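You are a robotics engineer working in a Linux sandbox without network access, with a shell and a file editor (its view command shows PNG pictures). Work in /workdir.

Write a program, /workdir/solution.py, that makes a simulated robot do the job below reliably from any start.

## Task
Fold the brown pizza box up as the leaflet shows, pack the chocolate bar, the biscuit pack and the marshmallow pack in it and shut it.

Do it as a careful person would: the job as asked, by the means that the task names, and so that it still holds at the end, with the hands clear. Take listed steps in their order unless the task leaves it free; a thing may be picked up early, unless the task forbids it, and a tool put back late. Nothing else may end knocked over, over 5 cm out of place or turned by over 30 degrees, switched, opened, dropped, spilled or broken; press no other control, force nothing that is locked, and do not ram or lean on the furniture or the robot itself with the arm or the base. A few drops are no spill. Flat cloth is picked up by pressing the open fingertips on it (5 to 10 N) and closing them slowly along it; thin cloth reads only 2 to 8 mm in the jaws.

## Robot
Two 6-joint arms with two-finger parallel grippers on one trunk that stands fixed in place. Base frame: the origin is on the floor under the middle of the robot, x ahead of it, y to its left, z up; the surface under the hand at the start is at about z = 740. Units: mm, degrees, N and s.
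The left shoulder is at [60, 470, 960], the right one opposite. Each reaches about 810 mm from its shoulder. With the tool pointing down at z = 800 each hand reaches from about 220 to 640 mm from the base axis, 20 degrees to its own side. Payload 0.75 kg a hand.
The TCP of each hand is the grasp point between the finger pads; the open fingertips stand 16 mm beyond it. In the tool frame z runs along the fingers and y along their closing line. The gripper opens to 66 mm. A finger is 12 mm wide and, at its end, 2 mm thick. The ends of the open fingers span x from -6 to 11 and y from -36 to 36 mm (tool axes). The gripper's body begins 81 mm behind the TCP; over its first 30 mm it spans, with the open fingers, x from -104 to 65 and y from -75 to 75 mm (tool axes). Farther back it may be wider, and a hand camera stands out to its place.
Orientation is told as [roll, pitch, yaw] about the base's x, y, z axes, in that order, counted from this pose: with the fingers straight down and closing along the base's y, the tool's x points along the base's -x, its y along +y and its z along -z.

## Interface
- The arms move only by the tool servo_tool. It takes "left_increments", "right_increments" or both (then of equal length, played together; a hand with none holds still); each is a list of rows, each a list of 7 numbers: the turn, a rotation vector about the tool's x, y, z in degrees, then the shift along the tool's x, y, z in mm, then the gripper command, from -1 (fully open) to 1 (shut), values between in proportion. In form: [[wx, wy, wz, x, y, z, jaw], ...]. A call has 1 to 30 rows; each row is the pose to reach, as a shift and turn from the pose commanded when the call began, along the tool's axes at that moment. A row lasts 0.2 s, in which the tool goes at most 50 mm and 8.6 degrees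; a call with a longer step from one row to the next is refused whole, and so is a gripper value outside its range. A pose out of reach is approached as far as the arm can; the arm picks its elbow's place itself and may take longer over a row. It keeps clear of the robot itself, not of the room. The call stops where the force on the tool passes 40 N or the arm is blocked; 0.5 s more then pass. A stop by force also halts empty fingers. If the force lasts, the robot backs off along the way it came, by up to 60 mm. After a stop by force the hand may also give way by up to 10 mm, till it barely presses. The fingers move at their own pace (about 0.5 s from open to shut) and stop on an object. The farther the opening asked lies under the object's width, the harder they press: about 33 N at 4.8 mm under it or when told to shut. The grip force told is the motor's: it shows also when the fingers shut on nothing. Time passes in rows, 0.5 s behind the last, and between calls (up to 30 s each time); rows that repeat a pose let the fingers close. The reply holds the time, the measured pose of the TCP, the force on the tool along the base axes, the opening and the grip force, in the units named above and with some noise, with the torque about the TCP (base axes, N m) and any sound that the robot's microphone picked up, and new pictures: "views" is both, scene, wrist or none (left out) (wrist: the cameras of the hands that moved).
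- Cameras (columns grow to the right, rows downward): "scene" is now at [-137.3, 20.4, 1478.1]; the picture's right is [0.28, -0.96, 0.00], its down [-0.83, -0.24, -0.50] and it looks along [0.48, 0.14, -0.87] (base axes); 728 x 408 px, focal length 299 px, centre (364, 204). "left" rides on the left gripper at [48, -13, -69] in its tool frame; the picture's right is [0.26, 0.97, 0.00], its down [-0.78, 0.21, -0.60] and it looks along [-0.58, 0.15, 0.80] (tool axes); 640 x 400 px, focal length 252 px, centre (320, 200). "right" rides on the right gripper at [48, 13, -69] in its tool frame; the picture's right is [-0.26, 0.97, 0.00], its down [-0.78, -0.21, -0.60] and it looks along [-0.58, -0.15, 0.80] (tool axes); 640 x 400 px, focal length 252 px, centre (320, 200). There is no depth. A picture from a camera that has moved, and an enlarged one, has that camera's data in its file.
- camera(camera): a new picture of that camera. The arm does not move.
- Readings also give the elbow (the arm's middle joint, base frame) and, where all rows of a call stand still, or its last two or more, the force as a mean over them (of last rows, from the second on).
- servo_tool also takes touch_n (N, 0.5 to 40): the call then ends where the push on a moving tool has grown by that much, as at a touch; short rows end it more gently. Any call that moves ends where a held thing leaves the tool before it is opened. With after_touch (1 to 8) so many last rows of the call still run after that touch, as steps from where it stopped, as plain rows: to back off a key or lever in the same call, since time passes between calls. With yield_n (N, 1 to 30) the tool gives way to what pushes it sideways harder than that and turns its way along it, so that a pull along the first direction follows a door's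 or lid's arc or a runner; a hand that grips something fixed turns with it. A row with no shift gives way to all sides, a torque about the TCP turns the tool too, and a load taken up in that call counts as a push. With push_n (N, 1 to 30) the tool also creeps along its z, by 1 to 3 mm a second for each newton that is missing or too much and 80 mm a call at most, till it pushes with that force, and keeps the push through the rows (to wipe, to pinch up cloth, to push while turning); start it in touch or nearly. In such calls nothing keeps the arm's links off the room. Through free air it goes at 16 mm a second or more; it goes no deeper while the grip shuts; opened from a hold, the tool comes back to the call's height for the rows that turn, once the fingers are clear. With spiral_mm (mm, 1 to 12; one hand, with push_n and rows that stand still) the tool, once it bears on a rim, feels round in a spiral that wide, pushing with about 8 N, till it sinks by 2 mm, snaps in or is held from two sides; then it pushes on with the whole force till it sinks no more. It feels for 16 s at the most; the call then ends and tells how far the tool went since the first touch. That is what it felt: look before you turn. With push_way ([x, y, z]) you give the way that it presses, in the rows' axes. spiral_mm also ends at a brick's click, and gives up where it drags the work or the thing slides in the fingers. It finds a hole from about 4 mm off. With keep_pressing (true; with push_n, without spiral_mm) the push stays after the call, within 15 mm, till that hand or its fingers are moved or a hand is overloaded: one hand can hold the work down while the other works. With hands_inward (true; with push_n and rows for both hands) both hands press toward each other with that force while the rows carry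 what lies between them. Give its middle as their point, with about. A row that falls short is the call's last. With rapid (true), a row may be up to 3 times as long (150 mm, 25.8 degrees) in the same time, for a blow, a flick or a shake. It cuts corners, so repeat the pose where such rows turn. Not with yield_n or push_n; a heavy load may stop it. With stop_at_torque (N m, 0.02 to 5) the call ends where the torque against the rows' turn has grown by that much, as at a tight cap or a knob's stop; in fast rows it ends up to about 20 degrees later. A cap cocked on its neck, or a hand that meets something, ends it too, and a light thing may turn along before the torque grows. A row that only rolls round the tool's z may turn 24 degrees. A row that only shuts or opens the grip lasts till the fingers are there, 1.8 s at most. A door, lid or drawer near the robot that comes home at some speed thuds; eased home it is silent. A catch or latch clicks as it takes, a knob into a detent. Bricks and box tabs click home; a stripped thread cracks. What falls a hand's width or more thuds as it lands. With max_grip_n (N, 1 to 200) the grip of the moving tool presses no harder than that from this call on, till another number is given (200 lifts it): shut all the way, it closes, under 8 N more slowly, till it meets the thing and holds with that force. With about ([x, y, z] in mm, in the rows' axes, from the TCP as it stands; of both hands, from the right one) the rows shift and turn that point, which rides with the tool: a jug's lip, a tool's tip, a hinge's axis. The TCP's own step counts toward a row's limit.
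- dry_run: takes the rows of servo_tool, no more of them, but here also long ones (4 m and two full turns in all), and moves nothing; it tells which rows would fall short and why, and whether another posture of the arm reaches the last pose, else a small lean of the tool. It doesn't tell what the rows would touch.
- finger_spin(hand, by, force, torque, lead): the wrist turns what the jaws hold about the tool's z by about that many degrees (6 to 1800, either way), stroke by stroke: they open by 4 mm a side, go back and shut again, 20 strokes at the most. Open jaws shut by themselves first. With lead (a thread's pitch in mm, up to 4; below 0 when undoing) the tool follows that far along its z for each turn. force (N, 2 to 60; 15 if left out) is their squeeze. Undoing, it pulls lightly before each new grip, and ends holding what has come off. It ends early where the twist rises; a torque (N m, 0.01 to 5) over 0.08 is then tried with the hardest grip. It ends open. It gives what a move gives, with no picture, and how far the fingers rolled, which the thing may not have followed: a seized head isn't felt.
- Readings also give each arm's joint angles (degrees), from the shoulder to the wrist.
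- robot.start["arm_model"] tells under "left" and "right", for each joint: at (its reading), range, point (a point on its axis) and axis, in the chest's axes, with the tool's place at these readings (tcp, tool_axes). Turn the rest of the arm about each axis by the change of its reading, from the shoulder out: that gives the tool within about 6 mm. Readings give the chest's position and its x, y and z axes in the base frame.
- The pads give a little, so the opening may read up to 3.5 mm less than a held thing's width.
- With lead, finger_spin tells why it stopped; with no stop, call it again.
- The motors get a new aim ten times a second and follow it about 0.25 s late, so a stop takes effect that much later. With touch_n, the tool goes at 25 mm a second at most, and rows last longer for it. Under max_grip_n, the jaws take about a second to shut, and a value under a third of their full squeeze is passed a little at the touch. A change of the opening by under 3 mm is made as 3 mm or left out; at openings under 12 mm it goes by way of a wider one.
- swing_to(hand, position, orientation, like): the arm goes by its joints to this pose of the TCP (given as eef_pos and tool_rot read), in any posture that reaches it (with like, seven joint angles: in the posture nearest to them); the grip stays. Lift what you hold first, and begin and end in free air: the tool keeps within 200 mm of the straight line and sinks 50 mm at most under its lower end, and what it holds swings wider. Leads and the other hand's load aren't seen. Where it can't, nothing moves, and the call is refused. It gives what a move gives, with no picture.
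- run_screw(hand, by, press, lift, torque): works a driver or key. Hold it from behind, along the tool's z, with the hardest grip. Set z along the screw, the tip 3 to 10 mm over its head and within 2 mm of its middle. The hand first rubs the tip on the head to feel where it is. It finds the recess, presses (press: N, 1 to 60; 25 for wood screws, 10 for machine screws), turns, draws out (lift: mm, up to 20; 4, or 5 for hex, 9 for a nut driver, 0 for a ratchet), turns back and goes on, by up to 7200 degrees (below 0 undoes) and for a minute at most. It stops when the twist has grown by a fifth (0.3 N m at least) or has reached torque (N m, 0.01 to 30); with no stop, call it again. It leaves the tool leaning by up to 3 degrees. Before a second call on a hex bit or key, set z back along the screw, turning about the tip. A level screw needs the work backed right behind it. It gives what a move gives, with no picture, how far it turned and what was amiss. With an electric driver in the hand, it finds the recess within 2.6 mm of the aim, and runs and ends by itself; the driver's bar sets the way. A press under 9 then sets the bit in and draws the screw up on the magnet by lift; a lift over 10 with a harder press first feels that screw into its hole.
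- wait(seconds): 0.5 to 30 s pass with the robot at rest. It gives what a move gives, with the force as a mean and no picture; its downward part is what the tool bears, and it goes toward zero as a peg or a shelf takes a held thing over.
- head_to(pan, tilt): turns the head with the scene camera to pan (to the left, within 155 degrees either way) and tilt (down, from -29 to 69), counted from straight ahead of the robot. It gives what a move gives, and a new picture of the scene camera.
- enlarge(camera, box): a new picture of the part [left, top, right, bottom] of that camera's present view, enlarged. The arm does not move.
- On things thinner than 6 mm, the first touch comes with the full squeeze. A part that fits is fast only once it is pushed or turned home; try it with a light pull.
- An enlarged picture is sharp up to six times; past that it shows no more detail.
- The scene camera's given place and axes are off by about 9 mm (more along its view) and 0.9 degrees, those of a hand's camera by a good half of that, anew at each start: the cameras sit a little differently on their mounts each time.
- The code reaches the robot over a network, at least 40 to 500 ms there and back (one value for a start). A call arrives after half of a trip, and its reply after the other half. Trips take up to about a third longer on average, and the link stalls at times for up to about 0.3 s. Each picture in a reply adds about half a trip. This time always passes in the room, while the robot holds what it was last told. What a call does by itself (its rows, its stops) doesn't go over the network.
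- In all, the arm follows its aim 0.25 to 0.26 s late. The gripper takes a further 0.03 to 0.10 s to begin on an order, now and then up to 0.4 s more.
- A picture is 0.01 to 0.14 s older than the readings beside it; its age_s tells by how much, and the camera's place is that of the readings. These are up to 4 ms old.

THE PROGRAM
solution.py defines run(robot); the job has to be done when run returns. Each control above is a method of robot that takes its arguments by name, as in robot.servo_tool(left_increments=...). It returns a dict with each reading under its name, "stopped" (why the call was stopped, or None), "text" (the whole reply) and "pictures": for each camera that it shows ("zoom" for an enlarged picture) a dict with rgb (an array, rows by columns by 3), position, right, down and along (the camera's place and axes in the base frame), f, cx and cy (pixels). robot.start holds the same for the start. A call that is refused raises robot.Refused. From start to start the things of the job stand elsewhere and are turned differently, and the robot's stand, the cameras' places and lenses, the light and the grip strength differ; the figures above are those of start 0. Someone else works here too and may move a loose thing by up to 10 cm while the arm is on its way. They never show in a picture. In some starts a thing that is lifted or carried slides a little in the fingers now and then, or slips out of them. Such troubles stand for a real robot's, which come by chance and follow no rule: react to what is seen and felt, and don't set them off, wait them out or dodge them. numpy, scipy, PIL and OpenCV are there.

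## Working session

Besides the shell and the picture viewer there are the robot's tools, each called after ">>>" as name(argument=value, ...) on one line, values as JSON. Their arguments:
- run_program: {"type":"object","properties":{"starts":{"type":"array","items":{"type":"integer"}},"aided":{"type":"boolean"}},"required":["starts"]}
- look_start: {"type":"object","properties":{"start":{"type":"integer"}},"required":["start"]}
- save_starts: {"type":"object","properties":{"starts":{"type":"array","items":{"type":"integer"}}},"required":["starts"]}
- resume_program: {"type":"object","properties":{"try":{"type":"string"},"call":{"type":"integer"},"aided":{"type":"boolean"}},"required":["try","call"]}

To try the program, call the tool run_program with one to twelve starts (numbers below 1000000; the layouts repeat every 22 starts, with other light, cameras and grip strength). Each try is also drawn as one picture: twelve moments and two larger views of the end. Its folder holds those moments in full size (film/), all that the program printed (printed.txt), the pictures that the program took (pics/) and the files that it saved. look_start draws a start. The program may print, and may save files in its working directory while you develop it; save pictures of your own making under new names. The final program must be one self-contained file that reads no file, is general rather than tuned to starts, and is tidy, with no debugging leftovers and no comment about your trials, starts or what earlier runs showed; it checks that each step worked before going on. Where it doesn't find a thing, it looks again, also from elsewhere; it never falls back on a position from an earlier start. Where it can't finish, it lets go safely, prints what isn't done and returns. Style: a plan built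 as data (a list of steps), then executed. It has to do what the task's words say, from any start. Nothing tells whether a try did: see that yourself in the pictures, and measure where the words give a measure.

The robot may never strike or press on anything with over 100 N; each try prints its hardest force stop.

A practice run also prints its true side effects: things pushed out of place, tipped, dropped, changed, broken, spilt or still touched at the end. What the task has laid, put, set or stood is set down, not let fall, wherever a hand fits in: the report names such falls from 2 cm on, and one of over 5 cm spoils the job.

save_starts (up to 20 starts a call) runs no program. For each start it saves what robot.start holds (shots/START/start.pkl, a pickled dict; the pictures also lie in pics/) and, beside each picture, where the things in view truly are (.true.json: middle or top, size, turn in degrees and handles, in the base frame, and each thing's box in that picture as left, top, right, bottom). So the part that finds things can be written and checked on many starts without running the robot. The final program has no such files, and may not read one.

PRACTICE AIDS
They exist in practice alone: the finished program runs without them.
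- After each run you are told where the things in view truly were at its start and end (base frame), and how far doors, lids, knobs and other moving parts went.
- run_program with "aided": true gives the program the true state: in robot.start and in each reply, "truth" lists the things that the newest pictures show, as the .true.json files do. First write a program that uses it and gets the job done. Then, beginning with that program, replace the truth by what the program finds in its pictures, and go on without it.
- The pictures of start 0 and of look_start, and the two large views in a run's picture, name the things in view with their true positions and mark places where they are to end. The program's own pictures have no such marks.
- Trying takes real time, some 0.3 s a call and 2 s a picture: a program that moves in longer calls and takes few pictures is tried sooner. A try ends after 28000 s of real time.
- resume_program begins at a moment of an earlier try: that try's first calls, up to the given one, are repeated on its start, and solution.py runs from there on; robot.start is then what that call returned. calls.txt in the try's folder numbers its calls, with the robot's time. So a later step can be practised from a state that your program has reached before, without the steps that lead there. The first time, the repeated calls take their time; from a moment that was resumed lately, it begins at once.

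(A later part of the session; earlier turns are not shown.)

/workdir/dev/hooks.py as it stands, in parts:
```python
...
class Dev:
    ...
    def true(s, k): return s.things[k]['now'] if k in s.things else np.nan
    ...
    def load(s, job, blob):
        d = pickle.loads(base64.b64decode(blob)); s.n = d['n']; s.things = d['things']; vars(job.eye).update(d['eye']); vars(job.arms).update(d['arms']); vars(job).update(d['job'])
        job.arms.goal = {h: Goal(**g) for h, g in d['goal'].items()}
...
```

```bash
cd /workdir && cat src/f_job.py
```

```text
# ---------------------------------------------------------------------------------------- the handwork

HOME = {'left': np.array([300., 380, 1000]), 'right': np.array([300., -400, 1050])}
OTHER = {'left': 'right', 'right': 'left'}
REST = np.zeros(3)


def strain(hand, p, R):
    """How awkward a pose is for an arm: under 1 where it is well within reach."""
    q = joints_of(hand, p, R)
    reach = np.linalg.norm(p - HAND * R[:, 2] - SHOULDER[hand])
    body = GRIPPER[hand] @ R.T + p
    plate = np.minimum(PLATE[0] - body[:, 0], PLATE[1] - body[:, 2]).max()
    return max((reach - 520) / 65, (q[1] + 40) / 27, (abs(q[3]) - 90) / 60, (abs(q[5]) - 100) / 65, (abs(q[4] - 70) - 25) / 28,
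               1.5 + plate / 20, 1.5 + (TABLE - body[:, 2].min()) / 20)


def kept(angle):
    """The angle that a crease springs back to from a fold."""
    return max(0., .62 * (angle - 15))


class Crease:
    """A level crease in the box frame: a point of it, the way its flat panel lies, and the panel's length."""

    def __init__(self, name, point, out, length):
        self.name, self.point, self.out, self.length = name, np.array([*point, CARD / 2]), out, length
        self.axis = np.cross(out, Z)

    def turned(self, angle):
        return turn(self.axis * angle)

    def spot(self, angle, radius, outside=0.):
        """A point that turns with the panel, that far from the crease and that far off its middle plane."""
        return self.point + self.turned(angle) @ (radius * self.out - outside * Z)


class Job:
    def __init__(self, robot):
        self.eye = Eye()
        self.arms = Arms(robot, self.eye)
        self.overview = None

    # ----- poses in the box frame

    def at(self, point, R, finger=0., width=None, push=None, free=False):
        """The goal that puts a fingertip at a point; finger is its place along the closing line."""
        origin, B = self.eye.box()
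        low_corner = 2.5 - 8.5 * np.clip(8 * R[2, 0], -1, 1)
        return Goal(origin + B @ (point - R @ [low_corner, finger, TIP_Z]), B @ R, width,
                    None if push is None else B @ push, free)

    def home(self, hand):
        toward = unit((HOME[hand] - SHOULDER[hand]) * [1, 1, 0])
        return Goal(HOME[hand], frame(-Z, np.cross(Z, toward)), None, REST, free=True)

    def lifted(self, hand, height):
        goal = self.arms.goal[hand]
        return Goal(goal.p + Z * max(0, TABLE + height - goal.p[2]), push=REST)

    # ----- looking

    def take_in(self, camera, picture, **options):
        if DEV.fake: return np.zeros(200, int)  # DEV
        if AID: [self.eye.expect(k, DEV.true(k), .3) for k in NAMES[1:] if k in DEV.things]  # DEV
        matched = self.eye.update(View(camera, picture, self.arms.reply), **options)
        DEV.draw(self)  # DEV
        return matched

    def look(self, hand, **options):
        return self.take_in(hand, self.arms.call('camera', camera=hand)['pictures'][hand], **options)

    def look_from_head(self, **options):
        """An enlarged picture of the box from the scene camera."""
        (origin, B), view = self.eye.box(), self.overview
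        points = place(panel_frames(self.eye.x[Eye.ANGLES]), EDGE_PANEL, EDGE_POINT) @ B.T + origin
        uv = view.project(self.eye.camera(view), points)
        half = ((np.ptp(uv, axis=0) / 2 + 10) / view.size).max() * view.size
        middle = np.clip((uv.min(0) + uv.max(0)) / 2, half, view.size - half)
        reply = self.arms.call('enlarge', camera='scene', box=[int(v) for v in np.r_[middle - half, middle + half]])
        return self.take_in('scene', reply['pictures']['zoom'], **options)

    # ----- steps

    def survey(self):
        self.arms.move({hand: [self.lifted(hand, 260), self.home(hand), Goal(width=OPEN)] for hand in HANDS})
        reply = self.arms.call('head_to', pan=0, tilt=55)
        self.overview = View('scene', reply['pictures']['scene'], reply)
        if DEV.fake: return self.eye.forget(Eye.BOX, DEV.fake, [1, 1, 1])  # DEV
        self.eye.find_blank(self.overview)
        self.eye.update(self.overview, (8, 4, 3))
        self.look_from_head()

    def calibrate(self):
        """Each hand looks at the flat blank in several postures, which tells where it truly is."""
        origin, B = self.eye.box()
        for veer, lean, roll, height in ((0, 30, 0, 130), (40, 35, -30, 110), (-40, 35, 30, 110), (0, 25, 70, 90), (0, 25, -70, 90)):
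            paths = {}
            for hand, spot in (('left', -130 * Y), ('right', 190 * Y)):
                spot = origin + B @ spot
                toward = turn(Z * veer) @ unit((spot - SHOULDER[hand]) * [1, 1, 0])
                R = turn(np.cross(toward, Z) * lean) @ frame(-Z, np.cross(Z, toward)) @ turn(Z * roll)
                sight = R @ [-.3, 0, 1]
                paths[hand] = [Goal(spot + sight * height / sight[2] * [.5, .5, 1], R, OPEN, free=True), Goal()]
            reply = self.arms.move(paths, views='wrist')
            for hand in HANDS:
                matched = self.take_in(hand, reply['pictures'][hand], reaches=(36, 24, 14, 8, 4, 3) if not veer and not roll else (14, 8, 4, 3))
                DEV.log(hand, len(matched), self.eye.x[Eye.ERROR[hand]])  # DEV
        self.arms.move({hand: [self.lifted(hand, 200), self.home(hand)] for hand in HANDS})

    # ----- holding and pinching

    def tool(self, lean, toward, closing):
        """Tool axes (box frame): fingers leaning from straight down toward a level direction."""
        return frame(turn(np.cross(toward, Z) * lean) @ -Z, closing)

    def cost(self, hand, goals):
        return max(strain(hand, goal.p, goal.R) for goal in goals)

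    def go_over(self, hand, goal, height=150, **options):
        """Brings a hand through free air to a goal, and trims it there."""
        last = self.arms.goal[hand]
        if np.linalg.norm((goal.p - last.p)[:2]) < 15 and np.linalg.norm(turn_of(goal.R @ last.R.T)) < 10:
            height = 0
        above = Goal(goal.p + Z * max(0, TABLE + height - goal.p[2]), goal.R, goal.width, REST, free=True)
        self.arms.move({hand: [self.lifted(hand, height), above, goal, Goal()]}, **options)
        self.arms.trim(hand)

    def bear_down(self, hand, goal, force):
        """Sets a hand down and makes it press with that force."""
        near = Goal(goal.p + 2 * Z, goal.R, goal.width, REST)
        self.arms.move({hand: [near, Goal(goal.p, push=-.8 * force * Z), Goal(), Goal()]}, speed=6)
        for _ in range(2):
            lack = force - self.arms.force(hand)[2]
            if abs(lack) < 2.5:
                break
            self.arms.move({hand: [Goal(push=self.arms.goal[hand].push - np.clip(lack, -8, 8) * Z), Goal(), Goal()]})

    def hold(self, hand, point, toward, force=18.):
        """Presses the box on the table with both open fingertips."""
        tools = [self.tool(lean, toward, s * np.cross(Z, toward)) for lean in (30, 38, 45) for s in (1, -1)]
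        R = min(tools, key=lambda R: self.cost(hand, [self.at(point, R)]))
        self.go_over(hand, self.at(point + 15 * Z, R, width=OPEN))
        self.bear_down(hand, self.at(point, R), force)
        DEV.hand(self, hand, 'hold')  # DEV

    def clear(self, *hands, height=170):
        self.arms.move({hand: [Goal(push=REST), self.lifted(hand, height), self.home(hand)] for hand in hands})

    def recheck(self):
        self.eye.loosen(8, 2)
        self.look_from_head(reaches=(40, 24, 14, 8, 4, 3))

    def outer(self, crease, base, point, roll, width, command=None, push=None):
        """The goal that puts the finger on the outer side of a crease at a point, the tool rolled about it."""
        return self.at(point, crease.turned(roll) @ base, np.sign(base[:, 1] @ crease.out) * width / 2, command, push)

    def inner(self, crease, base, point, roll, width, command=None, push=None):
        return self.outer(crease, base, point, roll, -width, command, push)

    def seat(self, hand, crease, base, pin, roll):
        """Sets the open fingers down astride a flat panel, the inner one pinning the card and the outer one
        just clear of the table; gives the roll at which that is so."""
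        arms = self.arms
        self.go_over(hand, self.inner(crease, base, pin + 25 * Z, roll, OPEN, OPEN), views='wrist')
        self.eye.loosen(3, .7)
        self.take_in(hand, arms.reply['pictures'][hand], reaches=(48, 30, 16, 8, 4, 3))
        idle = arms.torque(hand)
        self.bear_down(hand, self.inner(crease, base, pin, roll, OPEN), 20)
        while roll < 1.5 and (idle - arms.torque(hand)) @ self.eye.box()[1] @ crease.axis < .02 * max(8, arms.force(hand)[2]):
            roll += .5
            arms.move({hand: [self.inner(crease, base, pin, roll, OPEN), Goal()]})
        return roll

    def pry(self, hand, crease, base, until, inset=9.5, share=1):
        """Bends a flat panel up with one hand: one fingertip pins the card, the other lifts the panel's edge.

        Strokes follow one another till the panel stays at that angle, which is returned.
        """
        arms, angles = self.arms, np.arange(0., 100)
        pin = crease.point - inset * crease.out + CARD / 2 * Z
        edge = (crease.length - 1.5j) * np.exp(1j * np.radians(angles)) + inset - 1.5j

        def in_jaws(roll):
            """For each angle of the panel: the opening at its edge, and how far up the finger that lies."""
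            local = edge * np.exp(-1j * np.radians(roll))
            return local.real, local.imag

        def goal(roll, width, command=None):
            return self.inner(crease, base, pin, roll, width, command)

        level, rest = -3.6, 0.
        for _ in range(6):
            if rest < 6:
                level = self.seat(hand, crease, base, pin, level)
            roll = level if rest < 6 else 0.
            width, height = [np.interp(rest, angles, v) for v in in_jaws(roll)]
            DEV.hand(self, hand, 'seat', crease.name)  # DEV
            arms.move({hand: [goal(roll, width - 2, width - 8), Goal(), Goal(), Goal()]}, max_grip_n=10 if rest < 6 else 16)
            DEV.hand(self, hand, f'closed {width:.1f}', crease.name)  # DEV
            path = []
            for roll in np.arange(roll + 3, 39, 3):
                widths, heights = in_jaws(roll)
                angle = angles[abs(heights - height).argmin()]
                width = np.interp(angle, angles, widths)
                path.append(goal(roll, width - 2, width - 8))
                if share * kept(.92 * angle / share) >= until:
                    break
            arms.move({hand: path + [Goal()]})
            DEV.hand(self, hand, f'rolled {width:.1f} {angle}', crease.name)  # DEV
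            if arms.reply[hand + '_grasp_force'] > 2:
                rest = max(rest, share * kept(.92 * angle / share))
            arms.move({hand: [goal(roll - 8, OPEN, OPEN), goal(0, OPEN), Goal()]}, spin=4)
            level -= 2.5
            DEV.hand(self, hand, f'rest {rest:.0f}', crease.name)  # DEV
            if rest >= until - 2:
                return rest
        raise Failed(f'the {crease.name} could not be lifted')

    def pinch(self, hand, crease, base, rest, roll=0.):
        """Closes the jaws on a panel that stands open at an angle, rising with its edge as it comes upright."""
        overlap, path = crease.length * np.sin(np.radians(rest - roll)) - 5, []
        for angle in np.linspace(rest, 90 + roll, 12):
            across = np.radians(angle - roll)
            width = overlap / np.tan(across) + CARD / np.sin(across)
            tip = crease.spot(angle, crease.length, CARD / 2) - overlap * crease.turned(roll) @ Z
            path.append(self.outer(crease, base, tip, roll, width, max(0, width - 3), REST))
        self.arms.move({hand: [Goal(push=REST)] + path + [Goal(), Goal()]}, speed=8, max_grip_n=200, views='wrist')
        DEV.hand(self, hand, 'pinched', crease.name)  # DEV
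        if not .8 < self.arms.width(hand) < 8:
            raise Failed(f'the {crease.name} is not between the fingers')
        return crease.length - overlap

    def bend(self, hand, crease, base, radius, start, end):
        """Turns a pinched panel about its crease."""
        self.arms.move({hand: [self.at(crease.spot(angle, radius), crease.turned(angle - 90) @ base, push=-5 * Z)
                               for angle in np.linspace(start, end, int(abs(end - start) / 5) + 2)] + [Goal(), Goal()]}, views='wrist')
        DEV.hand(self, hand, f'bent {end}', crease.name)  # DEV

    def choose_base(self, hand, crease, rolls=(0, 38)):
        along = np.cross(Z, crease.out)
        tools = [self.tool(lean, along, s * crease.out) for lean in range(-45, 46, 5) for s in (1, -1)]
        return min(tools, key=lambda R: .3 * (1 + R[2, 2]) + max(.5, self.cost(
            hand, [self.at(crease.point + 25 * crease.out, crease.turned(roll) @ R) for roll in rolls])))

    def stand(self, hand, crease, fold=128):
        """Lifts a flat panel, and folds it past upright so that it stays standing."""
        base = self.choose_base(hand, crease)
        radius = self.pinch(hand, crease, base, self.pry(hand, crease, base, 25))
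        self.bend(hand, crease, base, radius, 90, fold)
        self.bend(hand, crease, base, radius, fold, 95)
        self.arms.move({hand: [Goal(push=REST), Goal(width=30), Goal(width=OPEN), Goal(), self.lifted(hand, 110)]}, views='wrist')
        self.eye.expect(crease.name, kept(fold - 5), 6)
        DEV.hand(self, hand, 'left', crease.name)  # DEV
        self.clear(hand)
        self.recheck()

    def stand_side(self, name, sign):
        self.stand('right', Crease(name, (91.5 * sign, 50), sign * X, 51.5))

    def fold_ear(self, hand, sign, end):
        """A fingertip takes an ear round its crease by its upper edge."""
        side = 'right' if sign > 0 else 'left'
        name = f'{side} {"back" if end > 0 else "front"} ear'

        def spot(wall, ear, outside=0.):
            angles = np.zeros(len(NAMES))
            angles[[NAMES.index(side + ' side'), NAMES.index(name)]] = wall, ear
            return place(panel_frames(angles), [NAMES.index(name)], np.array([[sign * 129., end * 131., -outside]]))[0]
        wall = self.eye.angle(side + ' side')
        points = [spot(wall, 0, 22), spot(wall, 0, 5)] + [spot(wall + (86 - wall) * min(1, ear / 60), ear, 4) for ear in range(10, 131, 10)]
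        tools = [self.tool(lean, turn(Z * veer) @ (-end * Y), np.cross(Z, turn(Z * veer) @ Y) * s)
                 for lean in (15, 25, 35) for veer in (-40, -20, 0, 20, 40) for s in (1, -1)]
        R = min(tools, key=lambda R: .5 * (1 + R[2, 2]) + .5 * sign * R[0, 2] + max(.5, self.cost(hand, [self.at(point, R) for point in points[::4]])))
        DEV.log(name, R[:, 2], R[:, 1])  # DEV
        self.go_over(hand, self.at(points[0], R, width=0), height=110)
        self.arms.move({hand: [self.at(point, R) for point in points[1:8]] + [Goal()]}, speed=8)
        DEV.hand(self, hand, 'half', name, side + ' side')  # DEV
        self.arms.move({hand: [self.at(point, R) for point in points[8:]] + [Goal(), Goal()]}, speed=8, views='wrist')
        DEV.hand(self, hand, 'full', name, side + ' side')  # DEV
        self.arms.move({hand: [self.at(point, R) for point in points[-3:5:-2]] + [self.at(spot(wall, 45, 12), R), self.lifted(hand, 110)][:1]})
        self.arms.move({hand: [self.lifted(hand, 110)]})
        DEV.hand(self, hand, 'left', name, side + ' side')  # DEV
        self.eye.expect(name, 65, 10)

    def fold_ears(self, end):
        hand = 'right' if end > 0 else 'left'
        self.hold(OTHER[hand], np.array([0, -120 * end, CARD]), end * Y)
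        for sign in (1, -1):
            self.fold_ear(hand, sign, end)
        self.clear(*HANDS)
        self.recheck()
```

```bash
cd /workdir && cat build.py dev/hooks.py dev/x7.py dev/x8.py dev/fake2.py dev/m.py dev/sub.py L; ls runs | tail -8; ls runs/039_start14 runs/039_start14/film
```

```text
"""python3 build.py EXPERIMENT.py [RUNDIR K]   |   python3 build.py final"""
import sys,glob,base64,pickle,re,py_compile
parts=[open(f).read() for f in sorted(glob.glob('/workdir/src/[a-f]_*.py'))]
if sys.argv[1]=='final':
    t=''.join(parts)+open('/workdir/src/g_plan.py').read()
    t=''.join(l for l in t.splitlines(True) if not l.rstrip().endswith('# DEV'))
else:
    res=None
    if len(sys.argv)>2:
        d=glob.glob(f'/workdir/runs/{sys.argv[2]}*')[0]; k=int(sys.argv[3]); raw=open(f'{d}/ck{k:02d}.pkl','rb').read()
        D=pickle.loads(raw); D['n']=int(sys.argv[4]) if len(sys.argv)>4 else D['n']; res=(k,base64.b64encode(pickle.dumps(D)).decode()); print('resume',d.split('/')[-1],'call',D['n'])
    t=''.join(parts)+'\n'+open('/workdir/dev/hooks.py').read()+f'RESUME = {res!r}\n'+open(sys.argv[1]).read()+'\n'+open('/workdir/dev/run.py').read()
open('/workdir/solution.py','w').write(t); py_compile.compile('/workdir/solution.py',doraise=True)
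import pickle, traceback, base64
np.set_printoptions(precision=1, suppress=True, linewidth=220)
SHORT = {'front wall': 'front', 'wall top': 'rim', 'inner wall': 'inner', 'back wall': 'back', 'right lid wing': 'right wing', 'left lid wing': 'left wing', 'lid flap': 'flap', 'front flap': 'flap', 'tuck flap': 'flap'}
def abbr(k): return ''.join(w[0] for w in k.split()) if ' ' in k else k
class Dev:
    def __init__(s): s.n = 0; s.things = {}; s.f = open('log.txt', 'w'); s.fake = False; s.reply = None
    def called(s, r):
        s.n += 1; t = r.get('truth')
        for x in (t['things'] if isinstance(t, dict) else t) if t else []:
            k = x['name'].replace('brown pizza box ', ''); s.things[SHORT.get(k, k)] = x
        heard = [l for l in r.get('text', '').split('\n') if 'sound' in l.lower() or 'heard' in l.lower()]
        if heard: s.log('   HEARD', heard)
        if r.get('stopped'): s.log('   STOP', r['stopped'][:120])
    def log(s, *a): print(s.n, *a, file=s.f); s.f.flush()
    def true(s, k): return s.things[k]['now'] if k in s.things else np.nan
    def state(s, job, tag=''):
        e = job.eye; b = s.things.get('brown pizza box')
        s.log(tag, 'box', e.x[e.BOX], round(getattr(e, 'share', 0), 2), *([b['centre'], b['yaw'] % 360, b['tilt']] if b else []), ' '.join(f'{abbr(k)} {e.angle(k):.0f}~{e.doubt(k):.0f}/{s.true(k):.0f}' for k in NAMES[1:] if abs(e.angle(k)) > 1 or abs(s.true(k)) > 1))
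    def hand(s, job, h, tag='', *panels):
        o, B = job.eye.box(); p, R = job.arms.pose(h); w = job.arms.width(h); g = job.arms.goal[h]
        s.log(tag, h[0], *[B.T @ (p + R @ [TIP_X, k * w / 2, TIP_Z] - o) for k in (-1, 1)], 'dR', B.T @ turn_of(R @ g.R.T), 'F', np.int32(B.T @ job.arms.force(h)), 'T', np.int32(100 * B.T @ job.arms.torque(h)), 'w', w, 'g', job.arms.reply[h + '_grasp_force'], *[f'{abbr(k)} {s.true(k):.1f}' for k in panels])
    def draw(s, job):
        if s.fake: return
        view, x, goal, miss = job.eye.last; im = np.uint8(255 * (view.rgb / 255.) ** .7).copy(); pose, fr = job.eye.scene(view, x); im[view.hidden[::2, ::2] > 0, 2] |= 64
        for i, P in OUTLINES:
            Q = np.c_[P, np.full(len(P), 1.5)] @ fr[0][i].T + fr[1][i]
            if ((Q - pose[0]) @ pose[1][:, 2] > 10).all(): cv2.polylines(im, [np.int32(view.project(pose, Q) * 4)], True, (255, 0, 255), 1, cv2.LINE_AA, 2)
        for u, m in zip(goal, miss): cv2.circle(im, tuple(np.int32(u + .5).tolist()), 1, (255, 255, 0) if abs(m) < 1.5 else (255, 0, 0), -1)
        cv2.imwrite(f'fit{s.n:03d}_{view.camera}.jpg', im[:, :, ::-1])
    def save(s, job, k):
        if s.fake: return
        d = dict(n=s.n, things=s.things, eye={a: b for a, b in vars(job.eye).items() if a != 'last'}, goal={h: vars(g) for h, g in job.arms.goal.items()}, arms={a: getattr(job.arms, a) for a in ('sent', 'q', 'way')},
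                 job={a: b for a, b in vars(job).items() if a not in ('eye', 'arms') and not isinstance(b, View)})
        pickle.dump(d, open(f'ck{k:02d}.pkl', 'wb'))
    def load(s, job, blob):
        d = pickle.loads(base64.b64decode(blob)); s.n = d['n']; s.things = d['things']; vars(job.eye).update(d['eye']); vars(job.arms).update(d['arms']); vars(job).update(d['job'])
        job.arms.goal = {h: Goal(**g) for h, g in d['goal'].items()}
DEV = Dev()
AID = True
PLAN = [('survey', Job.survey, ()), ('calibrate', Job.calibrate, ()), ('near', Job.stand_side, ('right side', 1)), ('far', Job.stand_side, ('left side', -1)),
  ('front ears', Job.fold_ears, (-1,)), ('back ears', Job.fold_ears, (1,))]
def trials(self):
    arms, hand = self.arms, 'right'
    crease = Crease('left wing', (-87.3, 260), -X, 43.2); inset = 17
    first = True
    for lean, grip, press in TRIALS:
        base = frame(-Z, X * SIGN); base = base @ turn(Y * lean); level = -3.6
        pin = crease.point - inset * crease.out + CARD / 2 * Z
        g = lambda roll, w, c=None, lift=0: self.inner(crease, base, pin + lift * Z, roll, w, c)
        self.go_over(hand, g(level, OPEN, OPEN, 25), height=30 if not first else 150, views='wrist'); first = False
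        self.eye.loosen(4, 1); self.take_in(hand, arms.reply['pictures'][hand], reaches=(48, 30, 16, 8, 4, 3))
        idle = arms.torque(hand); ts = []
        self.bear_down(hand, g(level, OPEN), press)
        for _ in range(9):
            share = (arms.torque(hand) - idle) @ self.eye.box()[1] @ crease.axis / (.033 * max(8, arms.force(hand)[2])); ts.append(share)
            if share < -.6 or DEV.fake: break
            level += .5; arms.move({hand: [g(level, OPEN), Goal()]})
        DEV.hand(self, hand, f'{lean} {grip} fit {self.eye.share if not DEV.fake else 0:.2f} {np.array(ts)}', 'left wing')
        w = 60.2
        arms.move({hand: [g(level, w - 2, w - 8), Goal(), Goal(), Goal()]}, max_grip_n=grip)
        DEV.hand(self, hand, '            closed', 'left wing')
        arms.move({hand: [g(r, w - 2, w - 8) for r in np.linspace(level, 8, 5)[1:]] + [Goal()]})
        DEV.hand(self, hand, '            rolled', 'left wing')
        arms.move({hand: [g(8, OPEN, OPEN), Goal(), Goal(push=REST), g(0, OPEN, OPEN, 15)]})
SIGN = -1
TRIALS = [(l, 10, 20) for l in (0, 10, 20, 35, -10, -20, -35, 0)] + [(l, 16, 24) for l in (0, 25, -25)]
PLAN = [('survey', Job.survey, ()), ('calibrate', Job.calibrate, ()), ('t', trials, ())]
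"""kinematics-only stand-in: python3 dev/fake2.py START..  (reach, step size, clearance, python errors of solution.py)"""
import sys,os,pickle,json,numpy as np
os.chdir('/workdir/tmp'); sys.path.insert(0,'/workdir/dev'); import body
from scipy.spatial.transform import Rotation as Rot
from scipy.spatial import cKDTree
class Fake:
    class Refused(Exception): pass
    def __init__(s,n,G):
        s.G=G; s.start=pickle.load(open(f'/workdir/shots/{n}/start.pkl','rb')); d={}
        for c in ['scene','left','right']:
            for x in json.load(open(f'/workdir/shots/{n}/pics/000_{c}.true.json'))['things']: d[x['name']]=x
        s.things=d; b=d['brown pizza box']; s.fake_box=[*b['centre'][:2],b['yaw']%360]
        s.st=dict(s.start,left_grasp_force=10,right_grasp_force=10); s.n=0; s.w={'left':66,'right':66}; s.P={h:G['read_pose'](s.st,h) for h in s.w}; s.rows=0; s.pics=0; s.msgs=[]
    def chk(s,h,p,R):
        G=s.G; q=G['joints_of'](h,p,R); D=np.linalg.norm(p-199.8*R[:,2]-G['SHOULDER'][h]); bad=[]
        if D>600: bad.append(f'far{D:.0f}')
        if q[4]<8 or q[4]>125: bad.append('pitch')
        if q[1]+78.8>69.5: bad.append('sh')
        if abs(q[3])>170 or abs(q[5])>172: bad.append('roll')
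        p0,R0=s.P[h]
        if np.linalg.norm(p-p0)>49.5 or np.linalg.norm(G['turn_of'](R@R0.T))>8.55: bad.append('STEP')
        o=G['OTHER'][h]; A=body.cloud(h,p,R,s.w[h])
        if np.linalg.norm(p-s.P[o][0])<400:
            d=body.clearance(A,body.cloud(o,*s.P[o],s.w[o]))
            if d<15: bad.append(f'hands{d:.0f}')
        if A[0][:,2].min()<745: bad.append(f'table{A[0][:,2].min():.0f}')
        Q=np.vstack(A)
        if ((Q[:,0]<178)&(Q[:,2]<895)).any(): bad.append('plate')
        s.P[h]=(p,R); s.st[h+'_eef_pos']=list(p); s.st[h+'_tool_rot']=list(Rot.from_matrix(R@G['DOWN']).as_euler('xyz',degrees=True)); s.st[h+'_grip_width']=s.w[h]
        return f'{s.n}{h[0]}:{",".join(bad)}' if bad else None
    def out(s):
        r=dict(s.st); r['pictures']=dict(s.start['pictures']); r['pictures']['zoom']=r['pictures']['scene']; return r
    def servo_tool(s,**k):
        s.n+=1; P=dict(s.P); ms={}; s.pics+=bool(k.get('views'))
        n=len(k.get('left_increments') or k['right_increments']); s.rows+=n
        for i in range(n):
            for h in ('left','right'):
                if h+'_increments' in k:
                    r=k[h+'_increments'][i]; p,R=P[h]; s.w[h]=max(2,33*(1-r[6])); m=s.chk(h,p+R@r[3:6],R@Rot.from_rotvec(np.radians(r[:3])).as_matrix())
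                    if m: ms.setdefault(h,[]).append(m)
        for m in ms.values(): s.msgs.append(m[len(m)//2])
        return s.out()
    def __getattr__(s,name):
        def f(**k): s.n+=1; s.pics+=1; return s.out()
        return f
for n in (sys.argv[1:] if sys.argv[1]!='all' else range(22)):
    G={'__name__':'x'}; exec(compile(open('/workdir/solution.py').read(),'solution.py','exec'),G)
    f=Fake(int(n),G); G['run'](f); print('start',n,'calls',f.n,'pics',f.pics,'s',f.rows//5,' '.join(f.msgs[:14]),len(f.msgs) or '')
"""m.py RUN COLS SCALE glob.. (globs relative to the run folder; RUN = number or number_start)"""
import sys,glob
from PIL import Image, ImageDraw
d=glob.glob(f'/workdir/runs/{sys.argv[1]}*')[0]; cols=int(sys.argv[2]); sc=float(sys.argv[3]); fs=[]
for p in sys.argv[4:]: fs+=sorted(f for f in glob.glob(f'{d}/{p}*')+glob.glob(f'{d}/*/{p}*') if f[-4:] in('.png','.jpg'))
W,H=int(640*sc),int(400*sc); im=Image.new('RGB',(W*cols,H*((len(fs)+cols-1)//cols)))
for k,f in enumerate(fs):
    i=Image.open(f).convert('RGB')
    if f.endswith('png'): i=i.point(lambda v:int(255*(v/255)**.7))
    s=min(W/i.width,H/i.height); i=i.resize((int(i.width*s),int(i.height*s)),Image.LANCZOS); ImageDraw.Draw(i).text((3,3),f.split('/')[-1][:-4],fill=(255,255,0)); im.paste(i,((k%cols)*W,(k//cols)*H))
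im.save('/workdir/tmp/a.png')
def sub(f,a,b,n=1):
    f=f if '/' in f else __import__('glob').glob(f'/workdir/src/{f}_*.py')[0]
    t=open(f).read(); assert t.count(a)>=1,(f,a); open(f,'w').write(t.replace(a,b) if n==0 else t.replace(a,b,n))
def cut(f,a,b,new):
    """replace from the start of a up to (not including) b"""
    f=f if '/' in f else __import__('glob').glob(f'/workdir/src/{f}_*.py')[0]
    t=open(f).read(); i=t.index(a); j=t.index(b,i+1) if b else len(t); open(f,'w').write(t[:i]+new+t[j:])
#!/bin/bash
cat /workdir/runs/$1*/log.txt | sed 's/dR \[[^]]*\]//; s/  */ /g; s/\[ /[/g' | cut -c1-${2:-190}
032_start14
033_start14
034_start14
035_start14
036_start14
037_start14
038_start14
039_start14
runs/039_start14:
calls.txt
ck03.pkl
ck04.pkl
ck05.pkl
film
film.png
fit028_right.jpg
fit038_right.jpg
fit058_scene.jpg
fit075_scene.jpg
fit092_scene.jpg
log.txt
pics
printed.txt
solution.py

runs/039_start14/film:
00_28s.png
01_44s.png
02_67s.png
03_77s.png
04_88s.png
05_110s.png
06_125s.png
07_152s.png
08_173s.png
09_192s.png
10_227s.png
11_243s.png
```

```bash
cd /workdir && ./L 039 | tail -40; cat shots/14/pics/*scene*.true.json | head -c 5000
```

```text
27 == 3 far
34 seat r [-145.6 44.3 -0.1] [-79.6 44.3 2.1] F [1 0 15] T [12 -44 0] w 66.0 g 0.0 ls 1.2
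35 closed 61.1 r [-143.1 44.4 0.1] [-79.9 44.3 2. ] F [-6 -6 15] T [24 -63 3] w 63.2 g 8.4 ls 1.7
36 rolled 57.9 45.0 r [-118. 46.9 32.1] [-79.3 47.1 3.2] F [4 0 18] T [23 -37 -3] w 48.4 g 0.1 ls 8.2
37 rest 0 r [-145.1 46.9 1.2] [-79.1 47.1 2.1] F [7 5 18] T [20 -48 13] w 66.0 g 0.0 ls 8.2
46 seat r [-146.8 48.7 -0.3] [-81.6 48.1 1.8] F [-1 0 17] T [3 -37 -7] w 65.3 g 0.0 ls 8.2
47 closed 61.1 r [-141.4 48.7 0.2] [-81.8 48. 2.1] F [-8 -6 18] T [28 -58 7] w 59.7 g 8.7 ls 8.6
48 rolled 57.9 45.0 r [-123.3 51. 34.5] [-81.6 50.4 3.3] F [-3 -3 18] T [25 -36 -15] w 52.1 g 6.0 ls 51.7
49 rest 16 r [-146.7 50.6 1.4] [-81. 50.6 2. ] F [2 2 20] T [21 -49 10] w 65.7 g 0.1 ls 22.1
49 seat r [-146.7 50.6 1.4] [-81. 50.6 2. ] F [2 2 20] T [21 -49 10] w 65.7 g 0.1 ls 22.1
50 closed 59.3 r [-133.7 50.9 1.1] [-82. 50.7 1.9] F [5 4 21] T [15 -46 5] w 51.7 g 1.0 ls 22.1
51 rolled 54.8 59.0 r [-120.7 51.8 31.1] [-81.4 51.2 3.3] F [-2 0 17] T [-12 -33 -5] w 48.1 g 5.4 ls 58.7
52 rest 24 r [-146. 51.7 1.2] [-80.1 51.7 1.9] F [-5 -2 21] T [35 -74 15] w 65.9 g 0.1 ls 26.2
53 pinched r [-91. 44.4 37. ] [-88.9 44.4 37. ] F [-1 0 -2] T [-25 -10 2] w 2.1 g 32.5 ls 86.7
54 bent 128 r [-68.9 45.5 31.6] [-67.4 45.5 30.3] F [0 -1 2] T [14 -13 -12] w 2.0 g 32.1 ls 126.3
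55 bent 95 r [-87.3 46.7 37.5] [-85.5 46.7 37.3] F [5 4 0] T [-13 9 7] w 1.8 g 31.5 ls 94.2
56 left r [-120.2 45.4 91.7] [-54.6 45.1 86.3] F [0 0 -3] T [-4 11 -1] w 65.9 g 0.1 ls 66.0
58 ck3 box [386.2 -61.5 183.5] 0.92 [384.0, -57.0, 742.0] 184.0 0 rs 64~0/64 ls 66~0/66
58 == 4 front ears
62 hold r [35.2 114.9 5.4] [-30.7 114.5 5.9] F [-7 -4 12] T [-18 -8 13] w 65.9 g 0.1
62 right front ear [0.3 0.3 -0.9] [-0.8 0.6 0. ]
64 half l [67.1 -112. 43.7] [67.1 -112. 43.7] F [5 -6 2] T [11 12 7] w 0.0 g 24.1 rfe 59.9 rs 88.2
65 full l [58.6 -70. 44.9] [58.6 -70. 44.9] F [3 -6 2] T [11 5 8] w 0.0 g 24.9 rfe 119.8 rs 61.7
67 left l [93. -126.6 91.7] [93. -126.6 91.7] F [0 0 -3] T [11 4 5] w 0.0 g 24.4 rfe 61.8 rs 59.8
67 left front ear [0. 0.4 -0.9] [-1. 0. 0.]
69 half l [-68.2 -114.8 40.7] [-68.2 -114.8 40.7] F [-6 4 -3] T [0 -12 -3] w 0.0 g 23.9 lfe 56.3 ls 88.6
70 full l [-62.1 -66.7 43.8] [-62.1 -66.7 43.8] F [5 -6 0] T [11 5 8] w 0.0 g 24.5 lfe 125.0 ls 62.2
72 left l [-90. -123. 89.6] [-90. -123. 89.6] F [0 0 -3] T [10 11 10] w 0.0 g 24.1 lfe 64.3 ls 62.1
75 ck4 box [384.3 -63.9 183.4] 0.91 [383.0, -59.0, 742.0] 184.0 0 rs 60~0/60 rfe 62~0/62 ls 62~0/62 lfe 64~0/64
75 == 5 back ears
79 hold l [33.9 -114.8 6.6] [-32.1 -114.4 7. ] F [-1 3 15] T [15 20 19] w 66.0 g 0.0
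79 right back ear [0.1 -0.2 -1. ] [-0.9 -0.3 -0. ]
81 half r [68.6 108.1 45.3] [68.6 108.1 45.3] F [3 4 2] T [0 9 3] w 0.0 g 22.7 rbe 79.2 rs 71.4
82 full r [64.2 66.3 45.8] [64.2 66.3 45.8] F [2 4 0] T [1 -2 1] w 0.0 g 22.5 rbe 127.2 rs 60.6
84 left r [98.7 119.2 98.4] [98.7 119.2 98.4] F [0 0 -3] T [-6 11 -4] w 0.0 g 22.9 rbe 65.9 rs 60.5
84 left back ear [0.2 -0.2 -1. ] [0.8 0.6 -0. ]
87 half r [-62.7 115.2 41.5] [-62.7 115.2 41.5] F [-7 -2 -1] T [-1 -10 3] w 0.0 g 22.5 lbe 70.7 ls 81.9
88 full r [-59.1 70.6 43.3] [-59.1 70.6 43.3] F [6 4 1] T [-8 9 -9] w 0.0 g 22.2 lbe 125.1 ls 77.0
90 left r [-90.2 124.3 90.2] [-90.2 124.3 90.2] F [0 0 -2] T [-9 5 -4] w 0.0 g 22.6 lbe 64.6 ls 64.5
92 ck5 box [384.4 -63.5 183.3] 0.91 [383.0, -59.0, 742.0] 184.0 0 rs 60~0/60 rfe 61~0/61 rbe 66~0/66 ls 65~0/64 lfe 64~0/64 lbe 65~0/65
{"time_s": 0.0, "things": [{"name": "brown pizza box", "centre": [388.0, -53.0, 741.0], "size": [183.0, 193.0, 3.0], "yaw": -176.0, "tilt": 0, "foot_top_z": [740.0, 743.0], "box": [346, 167, 415, 219]}, {"name": "chocolate bar", "centre": [351.0, 333.0, 748.0], "size": [125.0, 40.0, 17.0], "yaw": -100.0, "tilt": 0, "foot_top_z": [740.0, 757.0], "box": [230, 192, 275, 211]}, {"name": "brown pizza box inside", "top": [388.0, -54.0, 743.0], "size": [156.0, 156.0], "yaw": -176.0}, {"name": "biscuit pack", "centre": [461.0, 275.0, 751.0], "size": [125.0, 42.0, 22.0], "yaw": -115.0, "tilt": 0, "foot_top_z": [740.0, 762.0], "box": [256, 160, 297, 185]}, {"name": "marshmallow pack", "centre": [577.0, 292.0, 751.0], "size": [125.0, 44.0, 22.0], "yaw": 71.0, "tilt": 0, "foot_top_z": [740.0, 762.0], "box": [257, 136, 296, 157]}, {"name": "brown pizza box right side", "centre": [271.0, -61.0, 741.0], "moves": "turns", "axis": [-0.08, 1.0, 0.0], "pivot": [297.0, -59.0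, 741.0], "now": 0.0, "shut_open": [90.0, 0.0], "box": [351, 214, 417, 235]}, {"name": "brown pizza box right back ear", "centre": [280.0, -183.0, 741.0], "handles": [[286.0, -204.0, 741.0]], "moves": "turns", "axis": [-1.0, -0.08, 0.0], "pivot": [277.0, -154.0, 741.0], "now": 0.0, "shut_open": [90.0, 0.0], "box": [414, 214, 436, 229]}, {"name": "brown pizza box right front ear", "centre": [262.0, 61.0, 741.0], "handles": [[264.0, 84.0, 741.0]], "moves": "turns", "axis": [1.0, 0.08, 0.0], "pivot": [263.0, 32.0, 741.0], "now": -0.0, "shut_open": [90.0, 0.0], "box": [331, 220, 352, 235]}, {"name": "brown pizza box front wall", "centre": [379.0, 69.0, 741.0], "moves": "turns", "axis": [1.0, 0.08, 0.0], "pivot": [381.0, 44.0, 741.0], "now": -0.0, "shut_open": [90.0, 0.0], "box": [330, 170, 350, 221]}, {"name": "brown pizza box back wall", "centre": [397.0, -174.0, 741.0], "moves": "turns", "axis": [-1.0, -0.08, 0.0], "pivot": [395.0, -149.0, 741.0], "now": -0.0, "shut_open": [90.0, 0.0], "box": [407, 165, 432, 214]}, {"name": "brown pizza box wall top", "centre": [376.0, 98.0, 741.0], "moves": "turns", "axis": [1.0, 0.08, 0.0], "pivot": [377.0, 95.0, 741.0], "now": -0.0, "shut_open": [90.0, 0.0], "box": [329, 172, 332, 220]}, {"name": "brown pizza box inner wall", "centre": [374.0, 127.0, 741.0], "handles": [[373.0, 144.0, 741.0]], "moves": "turns", "axis": [1.0, 0.08, 0.0], "pivot": [376.0, 101.0, 741.0], "now": 0.0, "shut_open": [90.0, 0.0], "box": [312, 172, 330, 221]}, {"name": "brown pizza box left side", "centre": [505.0, -44.0, 741.0], "moves": "turns", "axis": [0.08, -1.0, 0.0], "pivot": [479.0, -46.0, 741.0], "now": 0.0, "shut_open": [90.0, 0.0], "box": [347, 155, 403, 171]}, {"name": "brown pizza box right lid wing", "centre": [299.0, -303.0, 741.0], "handles": [[285.0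, -315.0, 741.0]], "moves": "turns", "axis": [-0.08, 1.0, 0.0], "pivot": [319.0, -298.0, 741.0], "now": 0.0, "shut_open": [90.0, 0.0], "box": [433, 207, 489, 223]}, {"name": "brown pizza box left back ear", "centre": [514.0, -165.0, 741.0], "handles": [[505.0, -188.0, 741.0]], "moves": "turns", "axis": [-1.0, -0.08, 0.0], "pivot": [512.0, -137.0, 741.0], "now": 0.0, "shut_open": [90.0, 0.0]}, {"name": "brown pizza box left front ear", "centre": [495.0, 78.0, 741.0], "handles": [[483.0, 100.0, 741.0]], "moves": "turns", "axis": [1.0, 0.08, 0.0], "pivot": [498.0, 49.0, 741.0], "now": -0.0, "shut_open": [90.0, 0.0], "box": [329, 159, 347, 171]}]}
```

View /workdir/runs/039_start14/film.png

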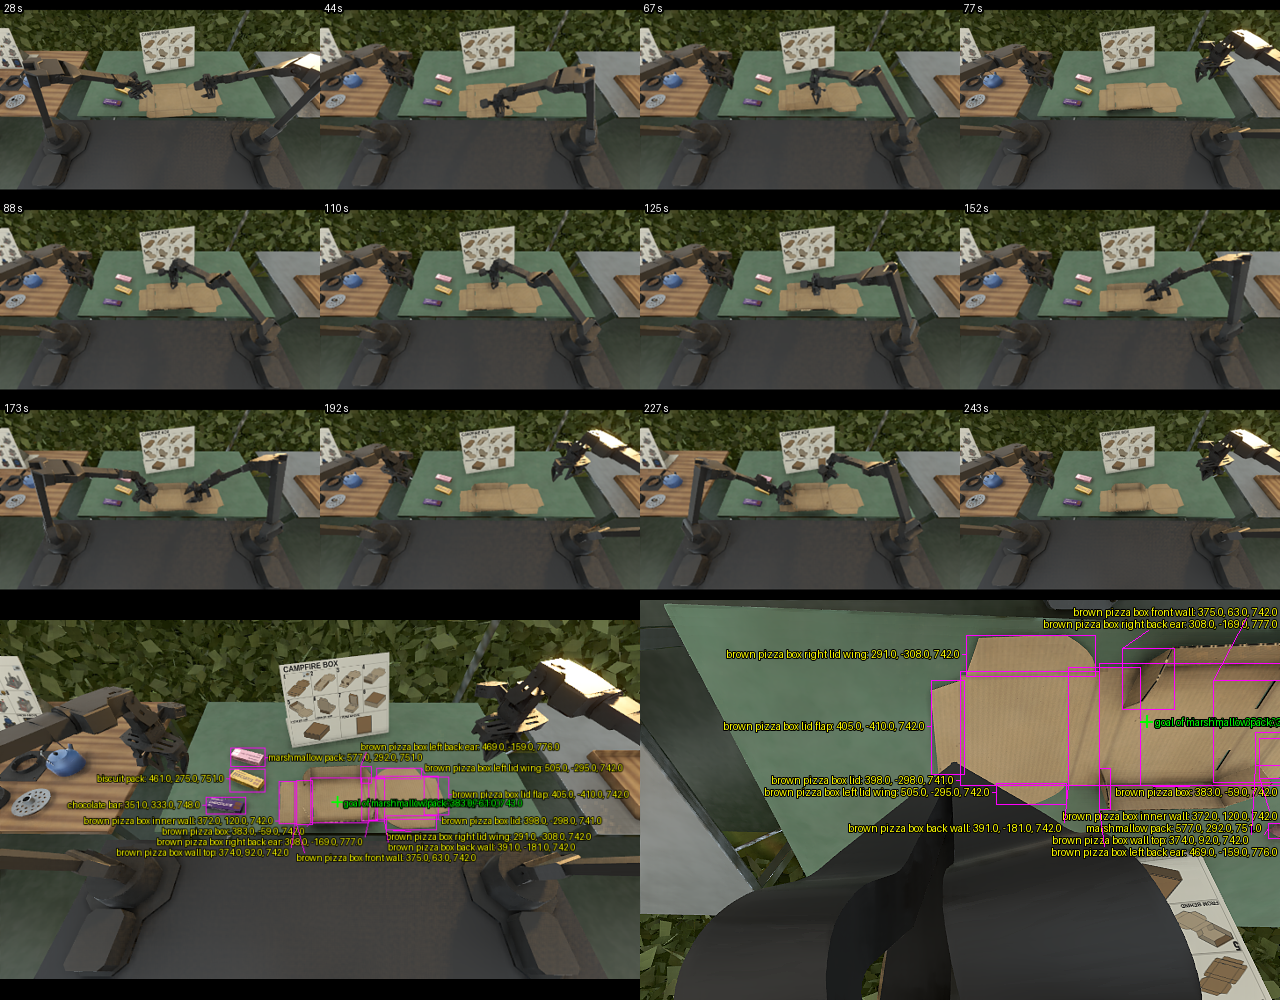

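```bash
cd /workdir && ls start0/pics pics | head -30; cat dev/run.py; python3 - <<'E'
import json,glob
d={}
for c in ['scene','left','right']:
    for x in json.load(open(f'shots/14/pics/000_{c}.true.json'))['things']: d[x['name']]=x
for k,x in d.items(): print(k, {a:b for a,b in x.items() if a not in('name','box')})
E
```

```text
pics:

start0/pics:
000_left.json
000_left.png
000_right.json
000_right.png
000_scene.json
000_scene.png
def run(robot):
    DEV.fake = robot.fake_box if type(robot).__name__ == 'Fake' else False; DEV.n = -1; DEV.called(robot.start)
    job = Job(robot); first = 0
    if RESUME and not DEV.fake:
        first = RESUME[0] + 1; DEV.load(job, RESUME[1]); job.overview = View('scene', job.arms.call('camera', camera='scene')['pictures']['scene'], job.arms.reply)
    try:
        for k, (what, step, args) in list(enumerate(PLAN))[first:]:
            DEV.log('==', k, what); step(job, *args); DEV.state(job, f'ck{k}'); DEV.save(job, k)
    except Exception:
        DEV.log(traceback.format_exc()[-700:]); print('EXC', traceback.format_exc()[-200:])
brown pizza box {'centre': [388.0, -53.0, 741.0], 'size': [183.0, 193.0, 3.0], 'yaw': -176.0, 'tilt': 0, 'foot_top_z': [740.0, 743.0]}
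chocolate bar {'centre': [351.0, 333.0, 748.0], 'size': [125.0, 40.0, 17.0], 'yaw': -100.0, 'tilt': 0, 'foot_top_z': [740.0, 757.0]}
brown pizza box inside {'top': [388.0, -54.0, 743.0], 'size': [156.0, 156.0], 'yaw': -176.0}
biscuit pack {'centre': [461.0, 275.0, 751.0], 'size': [125.0, 42.0, 22.0], 'yaw': -115.0, 'tilt': 0, 'foot_top_z': [740.0, 762.0]}
marshmallow pack {'centre': [577.0, 292.0, 751.0], 'size': [125.0, 44.0, 22.0], 'yaw': 71.0, 'tilt': 0, 'foot_top_z': [740.0, 762.0]}
brown pizza box right side {'centre': [271.0, -61.0, 741.0], 'moves': 'turns', 'axis': [-0.08, 1.0, 0.0], 'pivot': [297.0, -59.0, 741.0], 'now': 0.0, 'shut_open': [90.0, 0.0]}
brown pizza box right back ear {'centre': [280.0, -183.0, 741.0], 'handles': [[286.0, -204.0, 741.0]], 'moves': 'turns', 'axis': [-1.0, -0.08, 0.0], 'pivot': [277.0, -154.0, 741.0], 'now': 0.0, 'shut_open': [90.0, 0.0]}
brown pizza box right front ear {'centre': [262.0, 61.0, 741.0], 'handles': [[264.0, 84.0, 741.0]], 'moves': 'turns', 'axis': [1.0, 0.08, 0.0], 'pivot': [263.0, 32.0, 741.0], 'now': -0.0, 'shut_open': [90.0, 0.0]}
brown pizza box front wall {'centre': [379.0, 69.0, 741.0], 'moves': 'turns', 'axis': [1.0, 0.08, 0.0], 'pivot': [381.0, 44.0, 741.0], 'now': -0.0, 'shut_open': [90.0, 0.0]}
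brown pizza box back wall {'centre': [397.0, -174.0, 741.0], 'moves': 'turns', 'axis': [-1.0, -0.08, 0.0], 'pivot': [395.0, -149.0, 741.0], 'now': -0.0, 'shut_open': [90.0, 0.0]}
brown pizza box wall top {'centre': [376.0, 98.0, 741.0], 'moves': 'turns', 'axis': [1.0, 0.08, 0.0], 'pivot': [377.0, 95.0, 741.0], 'now': -0.0, 'shut_open': [90.0, 0.0]}
brown pizza box inner wall {'centre': [374.0, 127.0, 741.0], 'handles': [[373.0, 144.0, 741.0]], 'moves': 'turns', 'axis': [1.0, 0.08, 0.0], 'pivot': [376.0, 101.0, 741.0], 'now': 0.0, 'shut_open': [90.0, 0.0]}
brown pizza box left side {'centre': [505.0, -44.0, 741.0], 'moves': 'turns', 'axis': [0.08, -1.0, 0.0], 'pivot': [479.0, -46.0, 741.0], 'now': 0.0, 'shut_open': [90.0, 0.0]}
brown pizza box right lid wing {'centre': [299.0, -303.0, 741.0], 'handles': [[285.0, -315.0, 741.0]], 'moves': 'turns', 'axis': [-0.08, 1.0, 0.0], 'pivot': [319.0, -298.0, 741.0], 'now': 0.0, 'shut_open': [90.0, 0.0]}
brown pizza box left back ear {'centre': [514.0, -165.0, 741.0], 'handles': [[505.0, -188.0, 741.0]], 'moves': 'turns', 'axis': [-1.0, -0.08, 0.0], 'pivot': [512.0, -137.0, 741.0], 'now': 0.0, 'shut_open': [90.0, 0.0]}
brown pizza box left front ear {'centre': [495.0, 78.0, 741.0], 'handles': [[483.0, 100.0, 741.0]], 'moves': 'turns', 'axis': [1.0, 0.08, 0.0], 'pivot': [498.0, 49.0, 741.0], 'now': -0.0, 'shut_open': [90.0, 0.0]}
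```

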